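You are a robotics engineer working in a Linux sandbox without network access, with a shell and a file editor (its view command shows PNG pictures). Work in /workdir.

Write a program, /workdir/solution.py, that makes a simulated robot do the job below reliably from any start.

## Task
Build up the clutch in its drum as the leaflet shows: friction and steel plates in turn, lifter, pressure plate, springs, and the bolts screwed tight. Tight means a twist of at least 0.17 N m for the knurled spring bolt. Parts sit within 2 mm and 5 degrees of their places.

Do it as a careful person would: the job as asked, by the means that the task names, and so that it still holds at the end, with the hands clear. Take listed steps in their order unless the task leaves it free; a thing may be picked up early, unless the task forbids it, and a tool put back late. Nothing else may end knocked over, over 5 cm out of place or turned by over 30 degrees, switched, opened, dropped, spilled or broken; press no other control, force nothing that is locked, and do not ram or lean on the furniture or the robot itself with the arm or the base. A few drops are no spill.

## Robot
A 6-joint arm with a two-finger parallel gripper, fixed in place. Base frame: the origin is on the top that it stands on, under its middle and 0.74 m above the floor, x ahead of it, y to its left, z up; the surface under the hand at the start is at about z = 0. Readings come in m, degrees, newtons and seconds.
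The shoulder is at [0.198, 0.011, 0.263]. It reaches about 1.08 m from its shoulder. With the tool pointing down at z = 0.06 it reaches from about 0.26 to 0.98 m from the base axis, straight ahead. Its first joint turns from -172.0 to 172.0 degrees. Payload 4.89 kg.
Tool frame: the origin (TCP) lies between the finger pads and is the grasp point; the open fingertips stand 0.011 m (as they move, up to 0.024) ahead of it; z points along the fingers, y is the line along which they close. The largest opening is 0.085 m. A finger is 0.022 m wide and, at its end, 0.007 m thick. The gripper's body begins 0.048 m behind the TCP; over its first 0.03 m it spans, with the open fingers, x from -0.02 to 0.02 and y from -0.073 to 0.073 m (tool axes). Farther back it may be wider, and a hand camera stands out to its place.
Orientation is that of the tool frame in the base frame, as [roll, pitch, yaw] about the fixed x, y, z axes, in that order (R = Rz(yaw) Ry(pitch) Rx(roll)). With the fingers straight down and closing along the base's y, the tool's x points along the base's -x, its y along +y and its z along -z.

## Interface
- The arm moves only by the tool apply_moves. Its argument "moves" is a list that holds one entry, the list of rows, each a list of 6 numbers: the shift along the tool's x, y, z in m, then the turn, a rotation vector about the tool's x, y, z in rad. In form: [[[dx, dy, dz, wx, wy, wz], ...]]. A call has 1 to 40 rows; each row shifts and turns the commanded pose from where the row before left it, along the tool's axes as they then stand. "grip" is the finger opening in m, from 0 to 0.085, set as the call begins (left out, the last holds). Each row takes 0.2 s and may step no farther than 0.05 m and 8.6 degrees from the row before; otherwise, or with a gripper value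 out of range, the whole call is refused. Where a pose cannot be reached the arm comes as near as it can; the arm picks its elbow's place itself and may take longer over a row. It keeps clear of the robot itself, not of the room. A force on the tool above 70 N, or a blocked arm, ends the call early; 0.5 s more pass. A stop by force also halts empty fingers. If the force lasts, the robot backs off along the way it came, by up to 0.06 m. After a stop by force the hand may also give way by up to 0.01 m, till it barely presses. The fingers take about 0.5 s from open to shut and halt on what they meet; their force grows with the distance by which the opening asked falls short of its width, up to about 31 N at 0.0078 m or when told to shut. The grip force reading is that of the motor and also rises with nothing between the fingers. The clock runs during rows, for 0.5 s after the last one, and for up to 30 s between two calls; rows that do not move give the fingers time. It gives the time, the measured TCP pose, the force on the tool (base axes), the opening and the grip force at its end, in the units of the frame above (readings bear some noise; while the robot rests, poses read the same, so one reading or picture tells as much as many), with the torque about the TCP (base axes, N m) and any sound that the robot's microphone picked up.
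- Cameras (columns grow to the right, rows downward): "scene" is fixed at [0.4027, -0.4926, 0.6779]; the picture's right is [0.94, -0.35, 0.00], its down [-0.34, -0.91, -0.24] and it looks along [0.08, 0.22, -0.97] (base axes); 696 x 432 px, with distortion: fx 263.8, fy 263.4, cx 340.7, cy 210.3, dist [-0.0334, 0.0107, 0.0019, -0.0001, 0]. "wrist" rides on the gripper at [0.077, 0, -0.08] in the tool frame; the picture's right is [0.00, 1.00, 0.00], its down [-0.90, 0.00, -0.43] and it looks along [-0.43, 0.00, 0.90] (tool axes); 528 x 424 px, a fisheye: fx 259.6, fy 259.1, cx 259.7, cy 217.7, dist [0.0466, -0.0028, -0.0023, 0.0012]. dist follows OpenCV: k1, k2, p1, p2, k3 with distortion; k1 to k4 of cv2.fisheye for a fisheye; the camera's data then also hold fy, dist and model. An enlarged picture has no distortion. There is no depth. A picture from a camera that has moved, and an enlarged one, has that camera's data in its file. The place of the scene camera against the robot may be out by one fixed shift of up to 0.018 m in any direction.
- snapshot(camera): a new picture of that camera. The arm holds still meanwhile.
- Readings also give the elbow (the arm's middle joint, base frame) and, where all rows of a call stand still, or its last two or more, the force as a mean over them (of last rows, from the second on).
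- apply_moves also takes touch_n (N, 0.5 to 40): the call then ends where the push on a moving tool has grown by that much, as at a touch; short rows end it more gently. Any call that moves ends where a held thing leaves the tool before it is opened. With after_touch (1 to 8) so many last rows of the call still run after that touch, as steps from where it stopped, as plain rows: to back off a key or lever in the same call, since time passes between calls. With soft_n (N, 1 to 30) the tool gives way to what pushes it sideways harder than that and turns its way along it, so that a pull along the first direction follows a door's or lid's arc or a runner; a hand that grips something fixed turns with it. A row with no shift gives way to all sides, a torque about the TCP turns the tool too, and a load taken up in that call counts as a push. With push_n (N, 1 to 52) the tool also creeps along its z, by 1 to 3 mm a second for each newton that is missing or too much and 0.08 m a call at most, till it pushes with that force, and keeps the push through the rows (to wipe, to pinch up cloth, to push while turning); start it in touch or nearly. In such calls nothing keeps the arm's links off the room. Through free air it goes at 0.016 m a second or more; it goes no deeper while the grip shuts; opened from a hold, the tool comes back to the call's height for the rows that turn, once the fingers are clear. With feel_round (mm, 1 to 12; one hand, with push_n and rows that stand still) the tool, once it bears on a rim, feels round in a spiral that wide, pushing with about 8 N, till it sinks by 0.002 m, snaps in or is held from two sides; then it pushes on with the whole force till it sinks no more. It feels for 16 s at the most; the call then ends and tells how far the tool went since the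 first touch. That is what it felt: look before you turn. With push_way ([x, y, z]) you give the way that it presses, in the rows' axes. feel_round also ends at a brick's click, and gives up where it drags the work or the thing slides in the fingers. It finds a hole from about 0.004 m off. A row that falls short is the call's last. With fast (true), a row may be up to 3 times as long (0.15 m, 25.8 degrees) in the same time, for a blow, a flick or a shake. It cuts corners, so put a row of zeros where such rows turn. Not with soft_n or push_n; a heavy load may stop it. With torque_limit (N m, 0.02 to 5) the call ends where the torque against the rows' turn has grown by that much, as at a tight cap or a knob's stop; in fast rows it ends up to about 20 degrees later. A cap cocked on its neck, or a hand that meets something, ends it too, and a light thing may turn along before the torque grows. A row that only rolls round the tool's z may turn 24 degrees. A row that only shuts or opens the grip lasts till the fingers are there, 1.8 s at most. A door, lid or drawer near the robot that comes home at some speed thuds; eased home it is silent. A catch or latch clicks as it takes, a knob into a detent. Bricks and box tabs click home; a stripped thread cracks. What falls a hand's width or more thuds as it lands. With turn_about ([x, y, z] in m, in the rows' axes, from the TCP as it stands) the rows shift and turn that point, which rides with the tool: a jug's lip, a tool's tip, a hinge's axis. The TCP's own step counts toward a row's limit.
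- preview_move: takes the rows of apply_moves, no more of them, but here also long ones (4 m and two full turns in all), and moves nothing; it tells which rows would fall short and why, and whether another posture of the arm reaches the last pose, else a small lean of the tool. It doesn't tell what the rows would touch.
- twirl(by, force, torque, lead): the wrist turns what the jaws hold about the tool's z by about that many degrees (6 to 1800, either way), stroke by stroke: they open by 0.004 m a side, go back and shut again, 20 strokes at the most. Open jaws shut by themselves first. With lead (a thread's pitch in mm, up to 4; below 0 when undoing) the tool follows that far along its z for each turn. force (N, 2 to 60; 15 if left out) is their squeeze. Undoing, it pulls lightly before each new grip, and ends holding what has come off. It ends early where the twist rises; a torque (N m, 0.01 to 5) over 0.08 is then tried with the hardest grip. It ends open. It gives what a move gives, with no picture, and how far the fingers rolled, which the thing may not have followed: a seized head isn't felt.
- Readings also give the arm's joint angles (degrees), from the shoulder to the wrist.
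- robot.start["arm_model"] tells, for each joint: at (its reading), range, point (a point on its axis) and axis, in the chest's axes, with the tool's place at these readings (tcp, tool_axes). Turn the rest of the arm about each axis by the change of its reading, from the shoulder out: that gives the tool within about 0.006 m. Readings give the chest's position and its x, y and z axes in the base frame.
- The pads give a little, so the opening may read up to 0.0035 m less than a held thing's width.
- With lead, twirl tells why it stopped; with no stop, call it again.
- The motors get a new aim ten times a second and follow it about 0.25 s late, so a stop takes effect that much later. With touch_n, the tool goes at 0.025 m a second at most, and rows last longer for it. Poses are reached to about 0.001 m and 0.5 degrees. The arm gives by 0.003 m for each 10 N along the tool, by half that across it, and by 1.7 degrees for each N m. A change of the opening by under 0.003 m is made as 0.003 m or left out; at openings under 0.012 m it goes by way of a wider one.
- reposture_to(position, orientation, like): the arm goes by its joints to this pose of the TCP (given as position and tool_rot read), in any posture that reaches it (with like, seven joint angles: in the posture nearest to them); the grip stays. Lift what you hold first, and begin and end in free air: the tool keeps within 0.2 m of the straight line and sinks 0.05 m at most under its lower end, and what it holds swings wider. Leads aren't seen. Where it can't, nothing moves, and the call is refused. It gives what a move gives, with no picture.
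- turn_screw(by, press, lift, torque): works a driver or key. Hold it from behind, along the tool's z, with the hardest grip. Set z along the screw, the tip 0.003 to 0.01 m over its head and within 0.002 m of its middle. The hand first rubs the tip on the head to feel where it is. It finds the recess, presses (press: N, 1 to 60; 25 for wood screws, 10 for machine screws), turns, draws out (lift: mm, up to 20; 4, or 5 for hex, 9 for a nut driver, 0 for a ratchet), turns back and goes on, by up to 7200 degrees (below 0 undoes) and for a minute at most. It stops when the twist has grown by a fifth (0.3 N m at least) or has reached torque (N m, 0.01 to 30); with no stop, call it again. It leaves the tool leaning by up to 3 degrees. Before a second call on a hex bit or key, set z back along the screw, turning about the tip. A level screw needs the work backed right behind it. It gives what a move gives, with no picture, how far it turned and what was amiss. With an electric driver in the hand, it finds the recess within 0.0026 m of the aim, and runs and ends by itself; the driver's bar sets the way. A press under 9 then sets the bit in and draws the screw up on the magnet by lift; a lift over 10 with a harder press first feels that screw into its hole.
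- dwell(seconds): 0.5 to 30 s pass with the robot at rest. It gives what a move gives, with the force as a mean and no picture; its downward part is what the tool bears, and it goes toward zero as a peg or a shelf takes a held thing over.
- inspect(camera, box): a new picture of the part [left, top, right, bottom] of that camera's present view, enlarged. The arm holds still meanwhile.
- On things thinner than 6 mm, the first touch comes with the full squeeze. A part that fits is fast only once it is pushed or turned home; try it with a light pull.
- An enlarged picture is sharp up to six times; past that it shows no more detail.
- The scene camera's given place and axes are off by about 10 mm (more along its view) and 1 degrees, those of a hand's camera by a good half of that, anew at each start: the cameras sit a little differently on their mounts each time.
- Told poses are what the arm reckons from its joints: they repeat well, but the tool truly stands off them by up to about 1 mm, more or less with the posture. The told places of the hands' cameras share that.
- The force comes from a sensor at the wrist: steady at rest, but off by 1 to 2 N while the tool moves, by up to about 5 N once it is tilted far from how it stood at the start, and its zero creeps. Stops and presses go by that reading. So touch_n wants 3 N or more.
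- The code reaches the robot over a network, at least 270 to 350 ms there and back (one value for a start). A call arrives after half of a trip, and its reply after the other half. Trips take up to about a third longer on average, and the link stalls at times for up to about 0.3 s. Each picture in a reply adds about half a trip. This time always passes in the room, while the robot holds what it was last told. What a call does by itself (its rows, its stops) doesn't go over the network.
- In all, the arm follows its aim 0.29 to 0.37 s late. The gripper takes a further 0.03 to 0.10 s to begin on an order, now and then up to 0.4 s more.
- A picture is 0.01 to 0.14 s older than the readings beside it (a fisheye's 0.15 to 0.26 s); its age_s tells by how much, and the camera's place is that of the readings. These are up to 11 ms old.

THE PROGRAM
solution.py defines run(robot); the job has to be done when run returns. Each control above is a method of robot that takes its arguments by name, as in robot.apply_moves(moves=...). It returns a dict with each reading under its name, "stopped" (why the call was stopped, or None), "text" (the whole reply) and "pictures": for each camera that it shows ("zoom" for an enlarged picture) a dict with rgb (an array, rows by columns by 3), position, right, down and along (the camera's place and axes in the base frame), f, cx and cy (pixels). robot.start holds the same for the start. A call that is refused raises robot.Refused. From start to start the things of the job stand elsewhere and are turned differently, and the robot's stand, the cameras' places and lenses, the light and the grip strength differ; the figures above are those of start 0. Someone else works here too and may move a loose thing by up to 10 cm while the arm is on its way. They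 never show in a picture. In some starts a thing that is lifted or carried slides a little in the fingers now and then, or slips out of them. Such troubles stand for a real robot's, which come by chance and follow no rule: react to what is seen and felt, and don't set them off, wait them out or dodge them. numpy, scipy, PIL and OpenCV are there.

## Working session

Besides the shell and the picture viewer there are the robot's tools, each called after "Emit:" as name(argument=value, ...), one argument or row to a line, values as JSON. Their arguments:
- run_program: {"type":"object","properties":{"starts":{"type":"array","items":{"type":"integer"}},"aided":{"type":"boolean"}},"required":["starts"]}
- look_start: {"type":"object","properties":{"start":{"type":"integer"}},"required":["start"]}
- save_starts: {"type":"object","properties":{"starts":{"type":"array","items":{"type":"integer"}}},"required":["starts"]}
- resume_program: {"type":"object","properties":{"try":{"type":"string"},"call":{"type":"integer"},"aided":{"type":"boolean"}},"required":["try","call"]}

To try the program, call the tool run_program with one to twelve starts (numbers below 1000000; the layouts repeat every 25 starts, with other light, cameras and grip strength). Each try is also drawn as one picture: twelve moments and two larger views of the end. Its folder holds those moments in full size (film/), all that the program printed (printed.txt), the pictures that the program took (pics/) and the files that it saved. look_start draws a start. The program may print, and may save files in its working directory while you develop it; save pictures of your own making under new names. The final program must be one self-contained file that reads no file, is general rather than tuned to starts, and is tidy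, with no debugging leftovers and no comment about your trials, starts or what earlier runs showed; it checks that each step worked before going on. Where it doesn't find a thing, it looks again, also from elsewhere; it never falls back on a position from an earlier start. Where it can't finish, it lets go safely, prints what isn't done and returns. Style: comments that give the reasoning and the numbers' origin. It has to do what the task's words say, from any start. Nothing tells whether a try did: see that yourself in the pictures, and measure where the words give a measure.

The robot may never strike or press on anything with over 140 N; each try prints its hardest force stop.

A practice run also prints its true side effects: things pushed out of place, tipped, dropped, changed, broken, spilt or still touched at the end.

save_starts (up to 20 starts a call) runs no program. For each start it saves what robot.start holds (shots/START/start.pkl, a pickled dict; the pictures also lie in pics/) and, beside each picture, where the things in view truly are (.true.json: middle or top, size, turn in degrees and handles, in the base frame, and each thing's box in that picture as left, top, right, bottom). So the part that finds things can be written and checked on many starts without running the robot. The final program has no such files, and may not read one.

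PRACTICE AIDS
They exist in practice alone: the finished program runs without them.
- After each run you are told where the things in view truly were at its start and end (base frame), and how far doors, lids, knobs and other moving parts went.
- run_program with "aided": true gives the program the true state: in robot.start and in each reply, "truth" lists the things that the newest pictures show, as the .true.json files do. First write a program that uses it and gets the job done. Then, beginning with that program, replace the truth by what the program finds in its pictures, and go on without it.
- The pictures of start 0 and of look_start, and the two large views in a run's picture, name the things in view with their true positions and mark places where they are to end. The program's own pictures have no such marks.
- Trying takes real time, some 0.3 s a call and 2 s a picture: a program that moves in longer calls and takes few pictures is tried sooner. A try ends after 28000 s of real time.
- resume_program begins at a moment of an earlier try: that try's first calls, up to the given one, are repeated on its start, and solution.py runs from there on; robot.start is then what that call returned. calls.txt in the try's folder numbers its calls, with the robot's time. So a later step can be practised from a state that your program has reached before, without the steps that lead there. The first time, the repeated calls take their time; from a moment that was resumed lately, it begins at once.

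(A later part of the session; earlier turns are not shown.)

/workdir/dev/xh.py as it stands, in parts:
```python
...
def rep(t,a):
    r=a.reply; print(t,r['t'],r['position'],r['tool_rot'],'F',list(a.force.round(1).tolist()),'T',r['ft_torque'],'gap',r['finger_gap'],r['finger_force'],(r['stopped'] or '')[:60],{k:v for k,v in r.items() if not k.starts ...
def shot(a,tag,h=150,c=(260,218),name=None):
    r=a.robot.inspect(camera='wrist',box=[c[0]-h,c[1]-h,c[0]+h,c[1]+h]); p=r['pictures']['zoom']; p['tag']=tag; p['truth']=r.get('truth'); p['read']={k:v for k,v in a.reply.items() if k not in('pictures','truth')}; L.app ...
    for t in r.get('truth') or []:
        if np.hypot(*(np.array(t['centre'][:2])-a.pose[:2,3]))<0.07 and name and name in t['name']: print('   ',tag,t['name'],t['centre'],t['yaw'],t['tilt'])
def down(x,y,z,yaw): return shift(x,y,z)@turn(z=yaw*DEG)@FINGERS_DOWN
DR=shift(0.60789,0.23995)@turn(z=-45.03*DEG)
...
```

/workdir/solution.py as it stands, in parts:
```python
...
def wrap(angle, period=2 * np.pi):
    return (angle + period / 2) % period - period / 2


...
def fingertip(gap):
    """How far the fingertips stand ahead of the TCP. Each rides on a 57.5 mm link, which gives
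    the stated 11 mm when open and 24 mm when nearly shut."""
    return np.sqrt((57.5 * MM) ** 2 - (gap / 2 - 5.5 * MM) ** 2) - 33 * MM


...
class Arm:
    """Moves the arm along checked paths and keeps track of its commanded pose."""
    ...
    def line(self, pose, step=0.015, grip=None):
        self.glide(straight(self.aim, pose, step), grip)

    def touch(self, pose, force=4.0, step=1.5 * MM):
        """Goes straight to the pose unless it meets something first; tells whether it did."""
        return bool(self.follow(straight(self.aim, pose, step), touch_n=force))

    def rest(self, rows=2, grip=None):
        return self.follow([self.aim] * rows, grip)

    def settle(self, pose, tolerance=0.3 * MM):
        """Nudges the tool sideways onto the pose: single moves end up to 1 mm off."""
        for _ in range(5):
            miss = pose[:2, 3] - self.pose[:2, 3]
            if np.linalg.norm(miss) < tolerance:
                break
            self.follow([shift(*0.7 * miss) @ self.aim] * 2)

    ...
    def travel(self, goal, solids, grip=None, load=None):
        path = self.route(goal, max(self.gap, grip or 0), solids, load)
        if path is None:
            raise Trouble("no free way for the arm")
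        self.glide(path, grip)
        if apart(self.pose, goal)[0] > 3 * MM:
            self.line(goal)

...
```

```bash
cd /workdir; cat src/10_body.py src/20_arm.py; cat dev/xh.py
```

```text
# ---------------------------------------------------------------------------- the robot's body

OPEN = 85 * MM
PAD_HALF_WIDTH = 11 * MM


def fingertip(gap):
    """How far the fingertips stand ahead of the TCP. Each rides on a 57.5 mm link, which gives
    the stated 11 mm when open and 24 mm when nearly shut."""
    return np.sqrt((57.5 * MM) ** 2 - (gap / 2 - 5.5 * MM) ** 2) - 33 * MM


def beads(a, b, radius, count):
    """Spheres (x, y, z, radius) in a row from a to b."""
    return np.c_[np.linspace(a, b, count), np.full(count, radius)]


def hand_spheres(gap):
    """The hand as spheres in the tool frame. The pads are given by bare points on their outline,
    as they have to work close to things; the other radii hold 3 mm to spare, the camera's 8 mm,
    as its place on the mount varies."""
    tip, half = fingertip(gap) / MM, gap / 2 / MM
    rows = []
    for y, width, end in ((half, 11, tip), (half + 7, 11, tip), (half + 13, 7, tip - 5.5)):
        rows += [beads((x, y, end), (x, y, tip - 38), 0, 9) for x in (-width, width)]
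        rows.append(beads((-width / 2, y, end), (width / 2, y, end), 0, 3))
    for x in (-7, 7):
        rows.append(beads((x, half + 7.5, tip - 45), (1.7 * x, 13, -78), 11, 6))
        rows.append(beads((x, half + 26, tip - 51), (1.7 * x, 47 + 0.4 * half, -80), 11, 5))
    finger = np.vstack(rows)
    body = [beads((0, -22, -70), (0, 22, -70), 24, 3), beads((0, -18, -90), (0, 18, -90), 24, 3),
            beads((0, 0, -120), (0, 0, -270), 46, 7),
            beads((-41, -6, -94), (-41, -6, -112), 22, 2), beads((-41, 6, -94), (-41, 6, -112), 22, 2),
            beads((55, 0, -113), (55, 0, -113), 16, 1), beads((80, 0, -97), (80, 0, -97), 28, 1)]
    return np.vstack([finger, finger * [1, -1, 1, 1]] + body) * MM


class Kinematics:
    """Closed-form kinematics of the arm (elbow up, wrist down), sized from robot.start."""

    def __init__(self, start):
        model = start["arm_model"]
        point = np.array(model["point"]) + [0, 0, start["chest position"][2]]
        across = np.array(model["axis"][1])

        def in_plane(v):
            return np.linalg.norm(v - across * (v @ across))

        self.foot = point[0]
        self.upper = in_plane(point[3] - point[1])
        self.fore = in_plane(point[4] - point[3])
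        self.offset = (point[5] - point[0]) @ across
        self.wrist = abs((point[6] - point[5]) @ model["axis"][5])
        self.tool = (np.array(model["tcp"]) - model["point"][5]) @ model["axis"][6]
        # The third listed joint is a dummy. The arm halts 5 degrees short of the stated ranges;
        # the elbow and the wrist are also kept away from their stretched-out positions.
        self.limits = (np.delete(model["range"], 2, 0) + [8, -8]) * DEG
        self.limits[2, 0] = 16 * DEG
        self.limits[4] = 18 * DEG, 162 * DEG

    def to_plane(self, q):
        """Joint angles with shoulder, elbow and first wrist joint replaced by the wrist's reach,
        height and pitch: straight lines in these terms make level, predictable paths."""
        c = np.array(q, float)
        bend = c[..., 1] + c[..., 2]
        reach = self.upper * np.sin(c[..., 1]) + self.fore * np.sin(bend)
        height = self.upper * np.cos(c[..., 1]) + self.fore * np.cos(bend)
        c[..., 1], c[..., 2], c[..., 3] = reach, height, bend - c[..., 3]
        return c

    def from_plane(self, c):
        """The reverse of to_plane; NaN where the wrist is out of reach."""
        q = np.array(c, float)
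        cosine = ((q[..., 1] ** 2 + q[..., 2] ** 2 - self.upper ** 2 - self.fore ** 2)
                  / (2 * self.upper * self.fore))
        elbow = np.arccos(np.where(abs(cosine) <= 1, cosine, np.nan))
        shoulder = (np.arctan2(q[..., 1], q[..., 2])
                    - np.arctan2(self.fore * np.sin(elbow), self.upper + self.fore * np.cos(elbow)))
        q[..., 1], q[..., 2], q[..., 3] = shoulder, elbow, shoulder + elbow - q[..., 3]
        return q

    def longest_reach(self, height):
        stretch = self.limits[2, 0] + 0.1 * DEG
        span = self.upper ** 2 + self.fore ** 2 + 2 * self.upper * self.fore * np.cos(stretch)
        return np.sqrt(np.maximum(span - height ** 2, 0))

    @staticmethod
    def _axes(swing, pitch):
        out = np.stack([np.cos(swing), np.sin(swing), 0 * swing], -1)
        sin, cos = np.sin(pitch)[:, None], np.cos(pitch)[:, None]
        return out, np.cross(UP, out), cos * out - sin * UP, -cos * UP - sin * out

    def joints(self, poses):
        """Joint angles for each pose; a row of NaN where it is out of reach."""
        poses = np.asarray(poses).reshape(-1, 4, 4)
        x, z = poses[:, :3, 0], poses[:, :3, 2]
        centre = poses[:, :3, 3] - self.tool * z - self.foot
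        ratio = self.offset / np.maximum(np.hypot(centre[:, 0], centre[:, 1]), 1e-6)
        swing = np.arctan2(centre[:, 1], centre[:, 0]) - np.arcsin(np.where(ratio < 0.9, ratio, np.nan))
        out, across, _, _ = self._axes(swing, swing)
        pitch = np.arctan2(-(z * out).sum(1), -z[:, 2])
        ahead = self._axes(swing, pitch)[2]
        first = centre - self.wrist * ahead
        roll = np.arctan2((np.cross(-ahead, x) * z).sum(1), -(ahead * x).sum(1))
        lean = np.arccos(np.clip((z * across).sum(1), -1, 1))
        q = self.from_plane(np.c_[swing, (first * out).sum(1), first[:, 2], pitch, lean, roll])
        q[~self.allowed(q)] = np.nan
        return q

    def allowed(self, q, slack=0.0):
        return ((q >= self.limits[:, 0] - slack) & (q <= self.limits[:, 1] + slack)).all(-1)

    def poses(self, q):
        c = self.to_plane(np.atleast_2d(q))
        out, across, ahead, under = self._axes(c[:, 0], c[:, 3])
        z = np.sin(c[:, 4:5]) * under + np.cos(c[:, 4:5]) * across
        x = -np.cos(c[:, 5:]) * ahead - np.sin(c[:, 5:]) * np.cross(z, ahead)
        at = (self.foot + c[:, 1:2] * out + c[:, 2:3] * UP + self.offset * across
              + self.wrist * ahead + self.tool * z)
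        poses = np.tile(np.eye(4), (len(c), 1, 1))
        poses[:, :3] = np.stack([x, np.cross(z, x), z, at], -1)
        return poses

    def link_spheres(self, q):
        """Spheres round the forearm and wrist, and round the base, shoulder and upper arm. The
        wrist housings are 40 mm in radius and the big joints 60 mm; the rest is spare."""
        c = self.to_plane(q)
        out, across, ahead, _ = self._axes(c[:, 0], c[:, 3])
        foot = np.tile(self.foot, (len(q), 1))
        elbow = foot + self.upper * (np.sin(q[:, 1:2]) * out + np.cos(q[:, 1:2]) * UP)
        first = foot + c[:, 1:2] * out + c[:, 2:3] * UP
        second = first + self.offset * across

        def row(a, b, radius, count):
            centres = np.linspace(a, b, count, axis=1)
            return np.concatenate([centres, np.full((len(q), count, 1), radius)], -1)

        outer = [row((elbow + first) / 2, first, 0.05, 5), row(first - 0.035 * across, second, 0.055, 5),
                 row(second - 0.03 * ahead, second + self.wrist * ahead, 0.055, 4)]
        inner = [row(foot - 0.14 * UP, foot + 0.02 * UP, 0.075, 4),
                 row(foot, foot + 0.16 * across, 0.075, 4),
                 row(foot + 0.138 * across, elbow + 0.138 * across, 0.06, 9)]
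        return np.concatenate(outer, 1), np.concatenate(inner, 1)


class Solid:
    """An obstacle: a box (half sizes) or a tube (inner and outer radius, half height)."""

    def __init__(self, pose, size, is_tube):
        self.pose, self.size, self.is_tube = pose, np.array(size, float), is_tube
        self.bound = np.linalg.norm(self.size[1:] if is_tube else self.size)

    def distance(self, points):
        """Signed distance from the surface."""
        p = (points - self.pose[:3, 3]) @ self.pose[:3, :3]
        if self.is_tube:
            radius = np.hypot(p[..., 0], p[..., 1])
            over = np.stack([np.maximum(self.size[0] - radius, radius - self.size[1]),
                             abs(p[..., 2]) - self.size[2]], -1)
        else:
            over = abs(p) - self.size
        return np.linalg.norm(np.maximum(over, 0), axis=-1) + np.minimum(over.max(-1), 0)


def box(pose, x, y, z):
    """A box that spans these ranges (mm) in the pose's frame."""
    spans = np.array([x, y, z], float) * MM
    return Solid(pose @ shift(*spans.mean(1)), (spans[:, 1] - spans[:, 0]) / 2, False)


def tube(pose, radius, low, high, bore=None):
    """A cylinder or tube (mm) along the pose's z."""
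    size = np.array([-radius if bore is None else bore, radius, (high - low) / 2]) * MM
    return Solid(pose @ shift(z=(low + high) / 2 * MM), size, True)


# The robot's own plate, the pedestal under it and the mast on it.
ROBOT_STAND = [box(np.eye(4), (-115, 160), (-225, 135), (76, 102)), tube(np.eye(4), 135, 0, 80),
               tube(shift(-0.07, -0.17), 50, 100, 1200)]
BENCH_TOP = box(np.eye(4), (-3000, 3000), (-3000, 3000), (-500, 0))


def room_round(spheres, solids, enough=0.03):
    """The least free distance of each set of spheres (sets x spheres x 4), capped at enough."""
    centres, radii = spheres[..., :3], spheres[..., 3]
    middle = centres.mean(1)
    extent = (np.linalg.norm(centres - middle[:, None], axis=-1) + radii).max(1)
    room = np.full(len(spheres), enough)
    for solid in solids:
        near = np.flatnonzero((solid.distance(middle) - extent < room) & (room > -0.01))
        if len(near):
            room[near] = np.minimum(room[near], (solid.distance(centres[near]) - radii[near]).min(1))
    return room


def place_spheres(poses, spheres):
    centres = spheres[:, :3] @ poses[:, :3, :3].transpose(0, 2, 1) + poses[:, None, :3, 3]
    return np.concatenate([centres, np.broadcast_to(spheres[:, 3:], centres.shape[:2] + (1,))], -1)


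# -------------------------------------------------------------------------------------- motion

class Arm:
    """Moves the arm along checked paths and keeps track of its commanded pose."""

    def __init__(self, robot):
        self.robot = robot
        self.kin = Kinematics(robot.start)
        self.note(robot.start)
        self.aim = self.pose
        self.opening = min(self.gap, OPEN)

    def note(self, reply):
        self.reply = reply
        self.pose = shift(*reply["position"])
        self.pose[:3, :3] = Rotation.from_euler("xyz", reply["tool_rot"], degrees=True).as_matrix()
        self.q = np.delete(reply["joint angles"], 2) * DEG
        self.gap = reply["finger_gap"]
        self.force = np.array(reply.get("mean force", reply["contact_force"]))

    def room(self, poses, gap, solids, load=None, q=None):
        """The free distance round arm, hand and load (spheres in the tool frame) at each pose;
        -1 where the pose is out of reach."""
        poses = np.asarray(poses).reshape(-1, 4, 4)
        q = self.kin.joints(poses) if q is None else q
        room = np.where(np.isfinite(q).all(1), 0.03, -1.0)
        hand = hand_spheres(gap)
        live = np.flatnonzero(room > 0)
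        if len(live):
            outer, inner = self.kin.link_spheres(q[live])
            bulk = np.concatenate([outer, place_spheres(poses[live], hand[hand[:, 3] > 0.02])], 1)
            own = np.linalg.norm(bulk[:, :, None, :3] - inner[:, None, :, :3], axis=-1)
            own = (own - bulk[:, :, None, 3] - inner[:, None, :, 3]).min((1, 2))
            room[live] = np.minimum(own + 0.01, room_round(outer, solids))
        for group in [hand[hand[:, 3] > 0], hand[hand[:, 3] == 0]] + ([] if load is None else [load]):
            live = np.flatnonzero(room > -0.01)
            if len(live):
                room[live] = np.minimum(room[live], room_round(place_spheres(poses[live], group), solids))
        return room

    def rows(self, poses):
        steps = [inverse(a) @ b for a, b in zip([self.aim] + list(poses), poses)]
        return [[*map(float, step[:3, 3]), *map(float, rotvec(step))] for step in steps]

    def follow(self, poses, grip=None, **options):
        """Runs through the poses, one row each. Returns why the arm stopped early, or None."""
        if grip is not None:
            self.opening = options["grip"] = float(np.clip(grip, 0, OPEN))
        for first in range(0, len(poses), 40):
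            batch = poses[first:first + 40]
            self.note(self.robot.apply_moves(moves=[self.rows(batch)], **options))
            options.pop("grip", None)
            if any(key.startswith("out of reach") for key in self.reply):
                self.aim = self.pose
                raise Trouble("the arm fell short of a pose")
            if self.reply["stopped"]:
                self.aim = self.pose
                return self.reply["stopped"]
            self.aim = batch[-1]
        return None

    def glide(self, poses, grip=None):
        """A move through free air. At its end the arm stands where it is commanded, give or take
        half a millimetre, so the reading is used to keep the reckoned command from drifting."""
        stopped = self.follow(list(poses) + [poses[-1]], grip)
        if stopped:
            raise Trouble(stopped)
        far, turned = apart(self.aim, self.pose)
        self.aim = blend(self.aim, self.pose, 1.0 if far > 3 * MM or turned > 1.5 * DEG else 0.3)

    def line(self, pose, step=0.015, grip=None):
        self.glide(straight(self.aim, pose, step), grip)

    def touch(self, pose, force=4.0, step=1.5 * MM):
        """Goes straight to the pose unless it meets something first; tells whether it did."""
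        return bool(self.follow(straight(self.aim, pose, step), touch_n=force))

    def rest(self, rows=2, grip=None):
        return self.follow([self.aim] * rows, grip)

    def settle(self, pose, tolerance=0.3 * MM):
        """Nudges the tool sideways onto the pose: single moves end up to 1 mm off."""
        for _ in range(5):
            miss = pose[:2, 3] - self.pose[:2, 3]
            if np.linalg.norm(miss) < tolerance:
                break
            self.follow([shift(*0.7 * miss) @ self.aim] * 2)

    def route(self, goal, gap, solids, load=None):
        """A free path to the goal: up, across and down again, no higher than need be, so that a
        load that slips has not far to fall. None if there is none."""
        kin = self.kin
        ends = np.array([self.q, kin.joints(goal)[0]])
        if not np.isfinite(ends).all():
            return None
        tcp = kin.poses(ends)[:, :3, 3]
        end_room = self.room(kin.poses(ends), gap, solids, load, ends)
        a, b = kin.to_plane(ends)
        share = np.linspace(0, 1, 41)[:, None]
        for height, bulge in itertools.product((0, 0.07, 0.1, 0.13, 0.17, 0.23, 0.3, 0.38),
                                               (0, 0.08, -0.08, 0.18, -0.2)):
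            across = a + share * (b - a)
            want = np.maximum(tcp[0, 2] + share[:, 0] * (tcp[1, 2] - tcp[0, 2]), height)
            upright = across.copy()
            upright[:, 1:3] = 0.5, 0
            across[:, 2] = want - kin.poses(kin.from_plane(upright))[:, 2, 3]
            across[:, 1] += bulge * np.sin(np.pi * share[:, 0]) ** 0.5
            across[:, 1] = np.minimum(across[:, 1], kin.longest_reach(across[:, 2]))
            way = np.vstack([np.linspace(a, across[0], 12), across, np.linspace(across[-1], b, 12)])
            q = self._even_steps(way)
            if q is None:
                continue
            poses = kin.poses(q)
            # 20 mm of room on the way; less only close to an end that has less itself.
            from_ends = np.linalg.norm(poses[:, None, :3, 3] - tcp, axis=-1)
            need = np.minimum((np.minimum(end_room, 0.012) - MM + 0.1 * from_ends).min(1), 0.02)
            if (self.room(poses, gap, solids, load, q) >= need).all():
                # The model is a little off the readings; fade that out so that both ends are exact.
                start, end = self.aim @ inverse(poses[0]), goal @ inverse(poses[-1])
                return [blend(start, end, i / (len(poses) - 1)) @ poses[i] for i in range(1, len(poses))]
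        return None

    def _even_steps(self, way):
        """Joint angles along a way in rows of at most 35 mm and 7 degrees, eased in and out."""
        q = self.kin.from_plane(way)
        if not self.kin.allowed(q, 2.5 * DEG).all():
            return None
        poses = self.kin.poses(q)
        turns = Rotation.from_matrix(poses[:, :3, :3])
        cost = np.max([np.linalg.norm(np.diff(poses[:, :3, 3], axis=0), axis=1) / 0.035,
                       (turns[:-1].inv() * turns[1:]).magnitude() / (7 * DEG),
                       abs(np.diff(q, axis=0)).max(1) / (9 * DEG)], 0)
        done = np.r_[0, np.cumsum(cost + 1e-9)]
        pace = np.r_[0.3, 0.65, np.ones(max(0, int(np.ceil(done[-1] - 1.9)))), 0.65, 0.3]
        marks = np.r_[0, np.cumsum(pace)] * done[-1] / pace.sum()
        return self.kin.from_plane(np.stack([np.interp(marks, done, column) for column in way.T], 1))

    def travel(self, goal, solids, grip=None, load=None):
        path = self.route(goal, max(self.gap, grip or 0), solids, load)
        if path is None:
            raise Trouble("no free way for the arm")
        self.glide(path, grip)
        if apart(self.pose, goal)[0] > 3 * MM:
            self.line(goal)

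import pickle
L=[]
def rep(t,a):
    r=a.reply; print(t,r['t'],r['position'],r['tool_rot'],'F',list(a.force.round(1).tolist()),'T',r['ft_torque'],'gap',r['finger_gap'],r['finger_force'],(r['stopped'] or '')[:60],{k:v for k,v in r.items() if not k.startswith('stopped') and k not in ('text', 't', 'position', 'tool_rot', 'contact_force', 'ft_torque', 'finger_gap', 'finger_force', 'joint angles', 'elbow', "joints allow a turn about the tool's z of", 'chest position', 'chest axes', 'truth', 'pictures','mean force')} or '')
def shot(a,tag,h=150,c=(260,218),name=None):
    r=a.robot.inspect(camera='wrist',box=[c[0]-h,c[1]-h,c[0]+h,c[1]+h]); p=r['pictures']['zoom']; p['tag']=tag; p['truth']=r.get('truth'); p['read']={k:v for k,v in a.reply.items() if k not in('pictures','truth')}; L.append(p); pickle.dump(L,open('L.pkl','wb'))
    for t in r.get('truth') or []:
        if np.hypot(*(np.array(t['centre'][:2])-a.pose[:2,3]))<0.07 and name and name in t['name']: print('   ',tag,t['name'],t['centre'],t['yaw'],t['tilt'])
def down(x,y,z,yaw): return shift(x,y,z)@turn(z=yaw*DEG)@FINGERS_DOWN
DR=shift(0.60789,0.23995)@turn(z=-45.03*DEG)
W=ROBOT_STAND+[BENCH_TOP,tube(DR,75,0,72),box(shift(0.83,0.019)@turn(z=-135*DEG),(-210,210),(-50,100),(0,265))]
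```

```bash
cd /workdir; tail -n +372 solution.py | head -120; ls runs/009_start9 runs/009_start9/pics runs/009_start9/film; cat tab.py grid.py; python tab.py 9
```

```text
                self.aim = self.pose
                return self.reply["stopped"]
            self.aim = batch[-1]
        return None

    def glide(self, poses, grip=None):
        """A move through free air. At its end the arm stands where it is commanded, give or take
        half a millimetre, so the reading is used to keep the reckoned command from drifting."""
        stopped = self.follow(list(poses) + [poses[-1]], grip)
        if stopped:
            raise Trouble(stopped)
        far, turned = apart(self.aim, self.pose)
        self.aim = blend(self.aim, self.pose, 1.0 if far > 3 * MM or turned > 1.5 * DEG else 0.3)

    def line(self, pose, step=0.015, grip=None):
        self.glide(straight(self.aim, pose, step), grip)

    def touch(self, pose, force=4.0, step=1.5 * MM):
        """Goes straight to the pose unless it meets something first; tells whether it did."""
        return bool(self.follow(straight(self.aim, pose, step), touch_n=force))

    def rest(self, rows=2, grip=None):
        return self.follow([self.aim] * rows, grip)

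    def settle(self, pose, tolerance=0.3 * MM):
        """Nudges the tool sideways onto the pose: single moves end up to 1 mm off."""
        for _ in range(5):
            miss = pose[:2, 3] - self.pose[:2, 3]
            if np.linalg.norm(miss) < tolerance:
                break
            self.follow([shift(*0.7 * miss) @ self.aim] * 2)

    def route(self, goal, gap, solids, load=None):
        """A free path to the goal: up, across and down again, no higher than need be, so that a
        load that slips has not far to fall. None if there is none."""
        kin = self.kin
        ends = np.array([self.q, kin.joints(goal)[0]])
        if not np.isfinite(ends).all():
            return None
        tcp = kin.poses(ends)[:, :3, 3]
        end_room = self.room(kin.poses(ends), gap, solids, load, ends)
        a, b = kin.to_plane(ends)
        share = np.linspace(0, 1, 41)[:, None]
        for height, bulge in itertools.product((0, 0.07, 0.1, 0.13, 0.17, 0.23, 0.3, 0.38),
                                               (0, 0.08, -0.08, 0.18, -0.2)):
            across = a + share * (b - a)
            want = np.maximum(tcp[0, 2] + share[:, 0] * (tcp[1, 2] - tcp[0, 2]), height)
            upright = across.copy()
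            upright[:, 1:3] = 0.5, 0
            across[:, 2] = want - kin.poses(kin.from_plane(upright))[:, 2, 3]
            across[:, 1] += bulge * np.sin(np.pi * share[:, 0]) ** 0.5
            across[:, 1] = np.minimum(across[:, 1], kin.longest_reach(across[:, 2]))
            way = np.vstack([np.linspace(a, across[0], 12), across, np.linspace(across[-1], b, 12)])
            q = self._even_steps(way)
            if q is None:
                continue
            poses = kin.poses(q)
            # 20 mm of room on the way; less only close to an end that has less itself.
            from_ends = np.linalg.norm(poses[:, None, :3, 3] - tcp, axis=-1)
            need = np.minimum((np.minimum(end_room, 0.012) - MM + 0.1 * from_ends).min(1), 0.02)
            if (self.room(poses, gap, solids, load, q) >= need).all():
                # The model is a little off the readings; fade that out so that both ends are exact.
                start, end = self.aim @ inverse(poses[0]), goal @ inverse(poses[-1])
                return [blend(start, end, i / (len(poses) - 1)) @ poses[i] for i in range(1, len(poses))]
        return None

    def _even_steps(self, way):
        """Joint angles along a way in rows of at most 35 mm and 7 degrees, eased in and out."""
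        q = self.kin.from_plane(way)
        if not self.kin.allowed(q, 2.5 * DEG).all():
            return None
        poses = self.kin.poses(q)
        turns = Rotation.from_matrix(poses[:, :3, :3])
        cost = np.max([np.linalg.norm(np.diff(poses[:, :3, 3], axis=0), axis=1) / 0.035,
                       (turns[:-1].inv() * turns[1:]).magnitude() / (7 * DEG),
                       abs(np.diff(q, axis=0)).max(1) / (9 * DEG)], 0)
        done = np.r_[0, np.cumsum(cost + 1e-9)]
        pace = np.r_[0.3, 0.65, np.ones(max(0, int(np.ceil(done[-1] - 1.9)))), 0.65, 0.3]
        marks = np.r_[0, np.cumsum(pace)] * done[-1] / pace.sum()
        return self.kin.from_plane(np.stack([np.interp(marks, done, column) for column in way.T], 1))

    def travel(self, goal, solids, grip=None, load=None):
        path = self.route(goal, max(self.gap, grip or 0), solids, load)
        if path is None:
            raise Trouble("no free way for the arm")
        self.glide(path, grip)
        if apart(self.pose, goal)[0] > 3 * MM:
            self.line(goal)

import pickle
L=[]
def rep(t,a):
    r=a.reply; print(t,r['t'],r['position'],r['tool_rot'],'F',list(a.force.round(1).tolist()),'T',r['ft_torque'],'gap',r['finger_gap'],r['finger_force'],(r['stopped'] or '')[:60],{k:v for k,v in r.items() if not k.startswith('stopped') and k not in ('text', 't', 'position', 'tool_rot', 'contact_force', 'ft_torque', 'finger_gap', 'finger_force', 'joint angles', 'elbow', "joints allow a turn about the tool's z of", 'chest position', 'chest axes', 'truth', 'pictures','mean force')} or '')
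def shot(a,tag,h=150,c=(260,218),name=None):
    r=a.robot.inspect(camera='wrist',box=[c[0]-h,c[1]-h,c[0]+h,c[1]+h]); p=r['pictures']['zoom']; p['tag']=tag; p['truth']=r.get('truth'); p['read']={k:v for k,v in a.reply.items() if k not in('pictures','truth')}; L.append(p); pickle.dump(L,open('L.pkl','wb'))
    for t in r.get('truth') or []:
        if np.hypot(*(np.array(t['centre'][:2])-a.pose[:2,3]))<0.07 and name and name in t['name']: print('   ',tag,t['name'],t['centre'],t['yaw'],t['tilt'])
def down(x,y,z,yaw): return shift(x,y,z)@turn(z=yaw*DEG)@FINGERS_DOWN
DR=shift(0.60789,0.23995)@turn(z=-45.03*DEG)
W=ROBOT_STAND+[BENCH_TOP,tube(DR,75,0,72),box(shift(0.83,0.019)@turn(z=-135*DEG),(-210,210),(-50,100),(0,265))]
def run(robot):
    a=Arm(robot); D=DR[:2,3]
    def pinch(P,ang,Q,lean):
        G=turn(z=ang*DEG)@shift(0.055,0,0.009)@turn(y=-lean*DEG*np.sign(np.cos((ang-41)*DEG)))@turn(z=90*DEG)@FINGERS_DOWN@shift(z=-fingertip(0.015))
        T=shift(*P)@G
        a.travel(shift(z=0.04)@T,W,grip=0.028); a.touch(T); rep('down',a); a.rest(3,0.005); rep('pinch',a)
        a.line(shift(z=0.03)@T); shot(a,'pinched',name='steel')
        T=shift(*Q)@G; a.line(shift(z=0.03)@T); shot(a,'pinched',name='steel'); a.touch(T); rep('set',a); a.rest(3,0.028); a.line(shift(z=0.05)@T); shot(a,'set',name='steel')
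    def plate(P,pyaw,tyaw,g,name):
        a.travel(down(*P,0.05,tyaw),W,grip=g)
        a.touch(down(*P,0.0075+fingertip(g),tyaw)); rep('down',a)
        for gg in (0.07,0.076,0.085): a.rest(2,gg); rep('g',a)
        a.line(down(*P,0.06,tyaw)); shot(a,'up',name=name)
        y=tyaw+wrap(-135-pyaw,45)
        a.travel(down(*D,0.11,y),W,load=np.array([[0,0,0,0.03]])); a.line(down(*D,0.09,y)); a.settle(down(*D,0.09,y)); rep('over',a); shot(a,'held',name=name)
        a.touch(down(*D,0.0755,y)); rep('in',a)
        a.rest(3,0.068); rep('rel',a); shot(a,'rel',name=name)
        a.line(down(*D,0.12,y))
    Q=[0.66515,0.4874]
    pinch([0.7729,0.6206],-118-22.5,Q,0)
runs/009_start9:
L.pkl
calls.txt
film
film.png
pics
printed.txt
solution.py

runs/009_start9/film:
00_46s.png
01_65s.png
02_77s.png
03_88s.png
04_99s.png
05_113s.png
06_128s.png
07_143s.png
08_164s.png
09_184s.png
10_209s.png
11_231s.png

runs/009_start9/pics:
032_zoom.json
032_zoom.png
038_zoom.json
038_zoom.png
041_zoom.json
041_zoom.png
046_zoom.json
046_zoom.png
055_zoom.json
055_zoom.png
066_zoom.json
066_zoom.png
070_zoom.json
070_zoom.png
080_zoom.json
080_zoom.png
090_zoom.json
090_zoom.png
093_zoom.json
093_zoom.png
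101_zoom.json
101_zoom.png
104_zoom.json
104_zoom.png
109_zoom.json
109_zoom.png
117_zoom.json
117_zoom.png
120_zoom.json
120_zoom.png
124_zoom.json
124_zoom.png
133_zoom.json
133_zoom.png
138_zoom.json
138_zoom.png
141_zoom.json
141_zoom.png
import json,pickle,sys
for s in map(int,sys.argv[1:]):
    d=pickle.load(open(f'shots/{s}/start.pkl','rb'))
    print('==',s,d['position'],d['tool_rot'],'cam',d['pictures']['scene']['position'],d['pictures']['scene']['f'],d['pictures']['wrist']['f'])
    seen={}
    for c in ('scene','wrist'):
        for t in json.load(open(f'shots/{s}/pics/000_{c}.true.json'))['things']:
            seen[(t['name'],tuple(t['centre']))]=t
    for k in sorted(seen):
        t=seen[k]; print('  ',t['name'][:14],*t['centre'],'|',*t['size'],'|',int(t['yaw']),t['tilt'],{a:b for a,b in t.items() if a not in('name','centre','size','yaw','tilt','box','foot_top_z')} or '')
import sys,cv2,numpy as np,os
out=sys.argv[1]; n=int(sys.argv[2]); W=int(os.environ.get('W',0))
ims=[cv2.imread(f) for f in sys.argv[3:]]
if W: ims=[cv2.resize(i,(W,int(i.shape[0]*W/i.shape[1])),interpolation=cv2.INTER_AREA if W<i.shape[1] else cv2.INTER_CUBIC) for i in ims]
h=max(i.shape[0] for i in ims); w=max(i.shape[1] for i in ims)
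o=np.zeros((h*((len(ims)+n-1)//n),w*n,3),np.uint8)
for k,i in enumerate(ims):
    cv2.putText(i,os.path.basename(sys.argv[3+k])[:-4],(3,14),0,0.45,(0,255,255),1)
    o[k//n*h:k//n*h+i.shape[0],k%n*w:k%n*w+i.shape[1]]=i
cv2.imwrite(out,o)
== 9 [0.4196, 0.3287, 0.3089] [-180.0, -0.1, 180.0] cam [0.0664 0.4829 0.5269] 345.8 259.6
   clutch lifter 0.38 0.002 0.014 | 0.021 0.021 0.027 | 118 0 
   clutch spring 0.238 0.174 0.008 | 0.017 0.016 0.03 | -135 90 
   clutch spring 0.312 0.203 0.008 | 0.017 0.016 0.03 | 111 90 
   clutch spring 0.473 0.281 0.008 | 0.017 0.016 0.03 | -152 90 
   friction plate 0.551 0.015 0.016 | 0.137 0.137 0.004 | -91 0 
   friction plate 0.665 0.488 0.016 | 0.137 0.137 0.004 | -129 0 
   friction plate 0.796 0.383 0.016 | 0.137 0.137 0.004 | -107 0 
   knurled spring 0.345 0.257 0.012 | 0.024 0.024 0.033 | 140 90 
   knurled spring 0.403 0.286 0.012 | 0.024 0.024 0.033 | 63 90 
   knurled spring 0.499 0.321 0.012 | 0.024 0.024 0.033 | -40 90 
   pressure plate 0.355 -0.139 0.016 | 0.123 0.123 0.032 | -159 0 
   small parts st 0.385 0.103 0.015 | 0.24 0.1 0.03 | -135 0 
   steel plate 0.772 0.621 0.015 | 0.124 0.124 0.002 | -118 0 
   steel plate 0.903 0.516 0.015 | 0.124 0.124 0.002 | -96 0 
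```

View /workdir/start0/pics/000_scene.png

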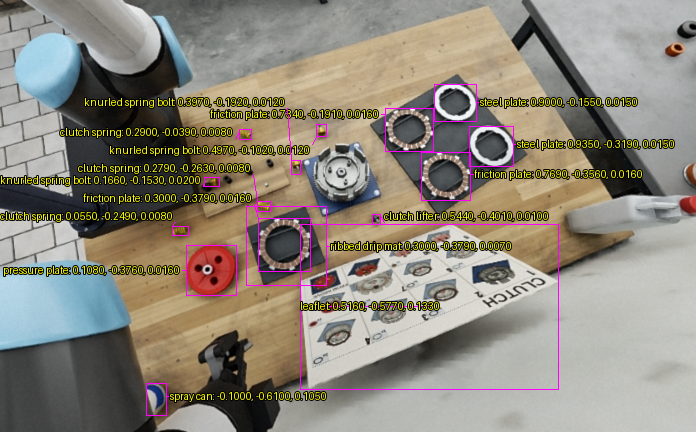

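```bash
cd /workdir; ls runs/005_start9/pics/*.png | wc -l; W=330 python grid.py pics/g.png 6 runs/005_start9/pics/*.png
```

```text
31
```

View /workdir/pics/g.png

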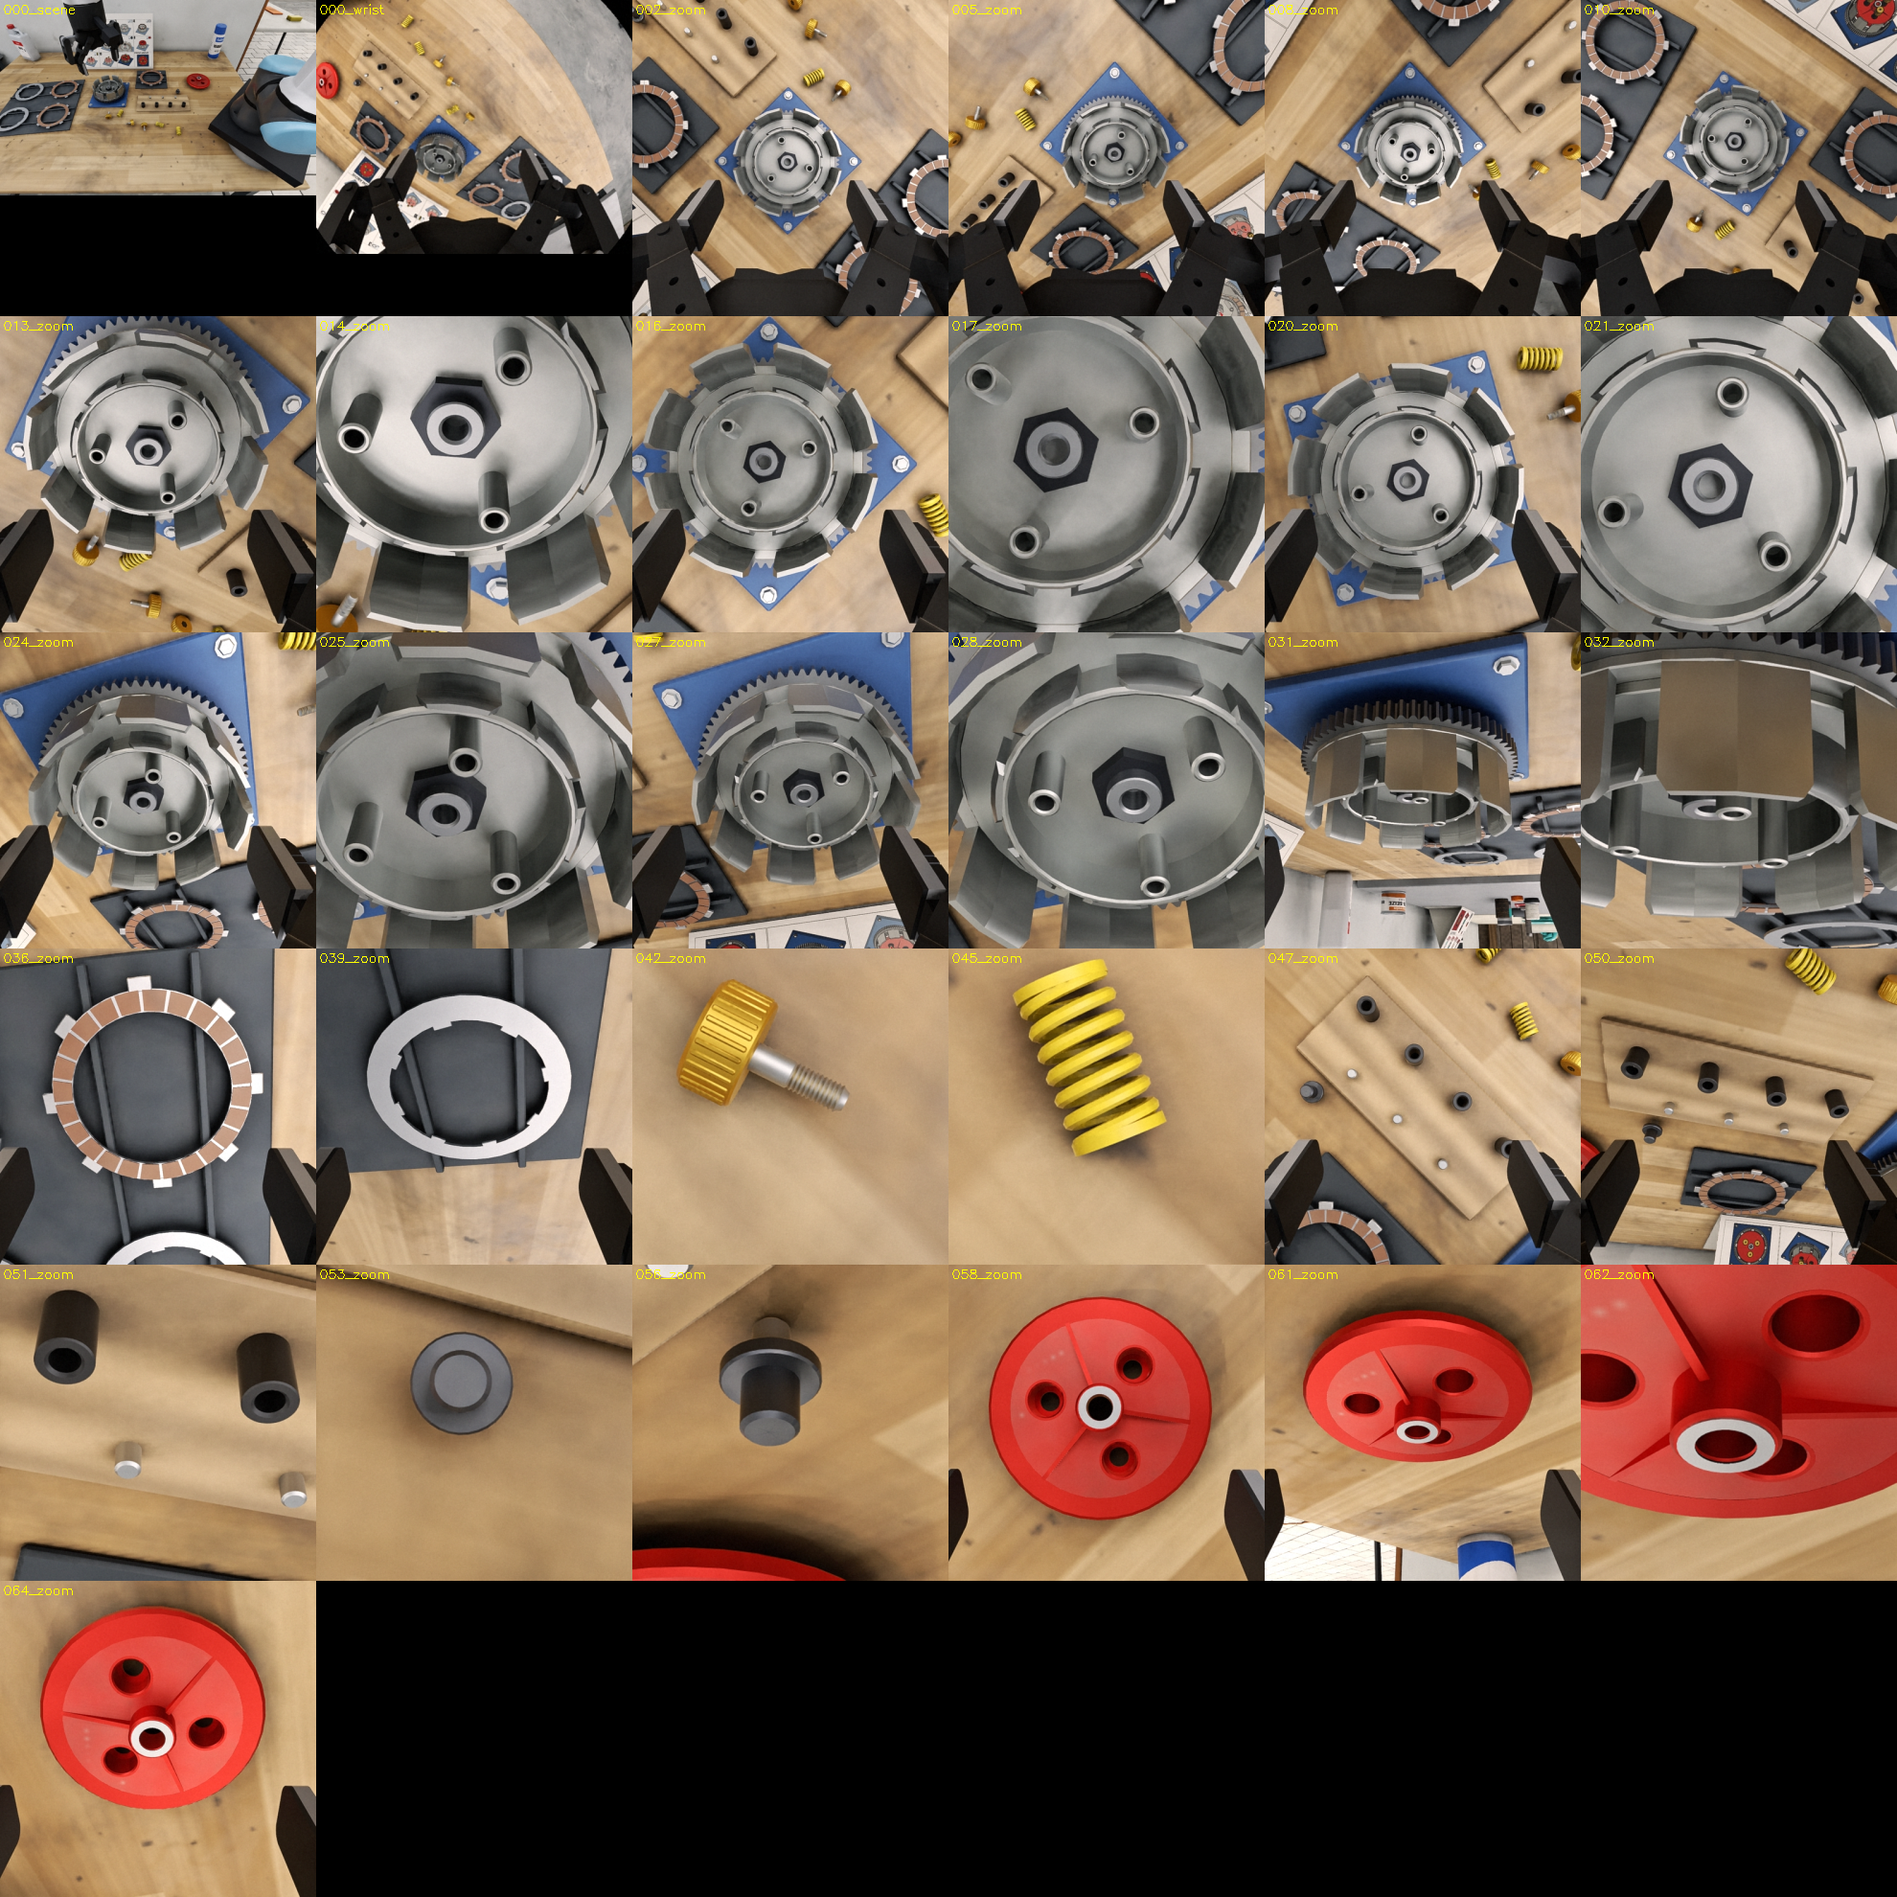

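```bash
cd /workdir; tail -n 8 solution.py; tail -n 22 runs/006_start9/solution.py; cat runs/009_start9/calls.txt | sed -n '1,3p;85,125p' | cut -c1-150; grep -n "steel\|friction" runs/009_start9/printed.txt | head -30
```

```text
        a.line(down(*D,0.12,y))
    Q=[0.66515,0.4874]
    pinch([0.7729,0.6206],-118-22.5,Q,0)
    plate(Q,-118,-28,0.060,'steel')
    plate([0.7965,0.3825],-107,-39,0.064,'fric')
    pinch([0.904,0.5155],-96-45,Q,10)
    plate(Q,-96,-28.5,0.064,'steel')
    plate([0.551,0.015],-91,-45,0.064,'fric')
    for g in (0.085,0.07,0.03):
        a.go([0.45,0.42,0.035],DOWN,grip=g); shot(a,'fing',170)
        rep('touch',a.go([0.45,0.42,0.0],step=0.001,touch_n=3)); print(tip(g))
        print(a.r['text'])
    P=np.array([0.66515,0.4874,0])
    a.go(a.p+Z*0.05)
    a.go(P+Z*0.07,Rz(-39)@DOWN,grip=0.072); shot(a,'above')
    rep('down',a.go(P+Z*0.024,step=0.01))
    grip(a,0.085,3)
    rep('up',a.go(P+Z*0.11,step=0.01)); shot(a,'held')
    rep('over',a.go(D+Z*0.11,Rz(-45)@DOWN,step=0.02)); shot(a,'held')
    rep('in',a.go(D+Z*0.072,step=0.002,touch_n=3)); shot(a,'in')
    grip(a,0.075,3); shot(a,'rel')
    a.go(D+Z*0.12);shot(a,'after')
    # steel plate, tilted
    P=np.array([0.7729,0.6206,0]); R=Rz(62-45+22.5*0)@Ry(-10)@DOWN
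    R=Rz(62)@Ry(-10)@DOWN
    rep('above',a.go(P+Z*0.07-R[:,2]*0.01,R,grip=0.068)); shot(a,'above')
    rep('down',a.go(P+Z*0.0145-R[:,2]*0.0115,step=0.003,touch_n=3)); shot(a,'down')
    grip(a,0.085,3)
    rep('up',a.go(P+Z*0.11,step=0.01)); shot(a,'held')
    a.go(D+Z*0.15); shot(a,'held')
1 2.4 s apply_moves
2 2.8 s inspect
3 9.2 s apply_moves
85 176.2 s apply_moves
86 180.6 s apply_moves
87 182.2 s apply_moves
88 183.8 s apply_moves
89 185.4 s apply_moves
90 187.2 s apply_moves
91 187.6 s inspect
92 191.3 s apply_moves
93 192.9 s apply_moves
94 193.2 s inspect
95 196.4 s apply_moves
96 198.2 s apply_moves
97 198.6 s inspect
98 200.5 s apply_moves
99 204.9 s apply_moves
100 209.3 s apply_moves
101 210.8 s apply_moves
102 212.2 s apply_moves
103 213.8 s apply_moves
104 215.6 s apply_moves
105 215.9 s inspect
106 219.8 s apply_moves
107 221.4 s apply_moves
108 222.8 s apply_moves
109 223.1 s inspect
110 226.3 s apply_moves
111 228.1 s apply_moves
112 228.4 s inspect
113 230.4 s apply_moves
3:    pinched steel plate [0.771, 0.621, 0.045] -118.0 0
4:    pinched steel plate [0.664, 0.487, 0.046] -118.0 0
6:    set steel plate [0.664, 0.487, 0.015] -117.0 0
11:    up steel plate [0.665, 0.487, 0.052] -118.0 0
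13:    held steel plate [0.608, 0.24, 0.083] -134.0 0
16:    rel steel plate [0.608, 0.24, 0.045] -134.0 0
21:    up friction plate [0.796, 0.383, 0.052] -107.0 0
23:    held friction plate [0.608, 0.241, 0.042] -135.0 0
24:    held friction plate [0.608, 0.241, 0.08] -90.0 0
27:    rel friction plate [0.608, 0.241, 0.042] -135.0 0
28:    rel friction plate [0.608, 0.241, 0.047] -90.0 0
31:    pinched steel plate [0.901, 0.514, 0.044] -96.0 0
32:    pinched steel plate [0.662, 0.486, 0.045] -96.0 0
34:    set steel plate [0.663, 0.487, 0.015] -96.0 0
39:    up steel plate [0.664, 0.488, 0.015] -96.0 0
41:    held steel plate [0.608, 0.24, 0.045] -134.0 0
44:    rel steel plate [0.608, 0.24, 0.045] -134.0 0
49:    up friction plate [0.551, 0.015, 0.051] -91.0 0
51:    held friction plate [0.608, 0.241, 0.042] -135.0 0
52:    held friction plate [0.608, 0.241, 0.047] -90.0 0
53:    held friction plate [0.607, 0.241, 0.081] -90.0 0
56:    rel friction plate [0.608, 0.241, 0.042] -135.0 0
57:    rel friction plate [0.608, 0.241, 0.047] -90.0 0
58:    rel friction plate [0.607, 0.241, 0.051] -90.0 0
```

```bash
cd /workdir; cat > dev/e1.py <<'EOF'
def run(robot):
    a=Arm(robot); D=DR[:2,3]
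    def plate(P,pyaw,tyaw,g,name):
        a.travel(down(*P,0.05,tyaw),W,grip=g)
        a.touch(down(*P,0.0075+fingertip(g),tyaw))
        for gg in (0.07,0.076,0.085): a.rest(2,gg)
        a.line(down(*P,0.06,tyaw))
        y=tyaw+wrap(-135-pyaw,45)
        a.travel(down(*D,0.11,y),W,load=np.array([[0,0,0,0.03]])); a.line(down(*D,0.09,y)); a.settle(down(*D,0.09,y))
        a.touch(down(*D,0.0755,y)); rep('in',a)
        a.rest(3,0.075 if name=='fric' else 0.070); rep('rel',a)
        a.line(down(*D,0.12,y)); shot(a,'rel',name=name)
    plate([0.664,0.4877],-96,-51,0.060,'steel')
    plate([0.551,0.015],-91,-45,0.064,'fric')
    # lifter
    P=[0.3797,0.0023]; y=0
    a.travel(down(*P,0.08,y),W,grip=0.022); a.settle(down(*P,0.08,y))
    z=0.016+fingertip(0.011)
    a.touch(down(*P,z,y)); a.rest(3,0); rep('grip',a); shot(a,'lifter',70,(260,290),name='lifter')
    a.travel(down(*D,0.11,y),W); a.settle(down(*D,0.11,y)); shot(a,'lifter',70,(260,290),name='lifter')
    a.touch(down(*D,z+0.038,y)); rep('in',a); shot(a,'lifter',70,(260,290),name='lifter')
    a.rest(3,0.02); a.line(down(*D,0.13,y)); shot(a,'lifter',70,(260,250),name='lifter')
    # pressure plate
    P=[0.3541,-0.1395]; y=-159+90+60
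    a.travel(down(*P,0.08,y),W,grip=0.036); a.settle(down(*P,0.08,y)); shot(a,'pp',name='press')
    a.touch(down(*P,0.02+fingertip(0.036),y)); rep('down',a)
    z=0.026+fingertip(0.025)
    a.line(down(*P,z,y)); a.rest(3,0); rep('grip',a); shot(a,'pp',100,(260,290),name='press')
    a.line(down(*P,z+0.03,y)); a.rest(3); rep('up',a); shot(a,'pp',100,(260,290),name='press')
    y=-45.03+60
    a.travel(down(*D,z+0.085,y),W,load=np.array([[0,0,0.03,0.03]])); a.line(down(*D,z+0.073,y)); a.settle(down(*D,z+0.073,y)); shot(a,'pp',150,(260,260),name='press')
    a.touch(down(*D,z+0.035,y)); rep('in',a); shot(a,'pp',150,(260,260),name='press')
    a.rest(3,0.036); a.line(down(*D,0.15,y)); shot(a,'pp',120,(260,230),name='press')
EOF
cat src/*.py dev/xh.py dev/e1.py > solution.py
```

```text
(no output)
```

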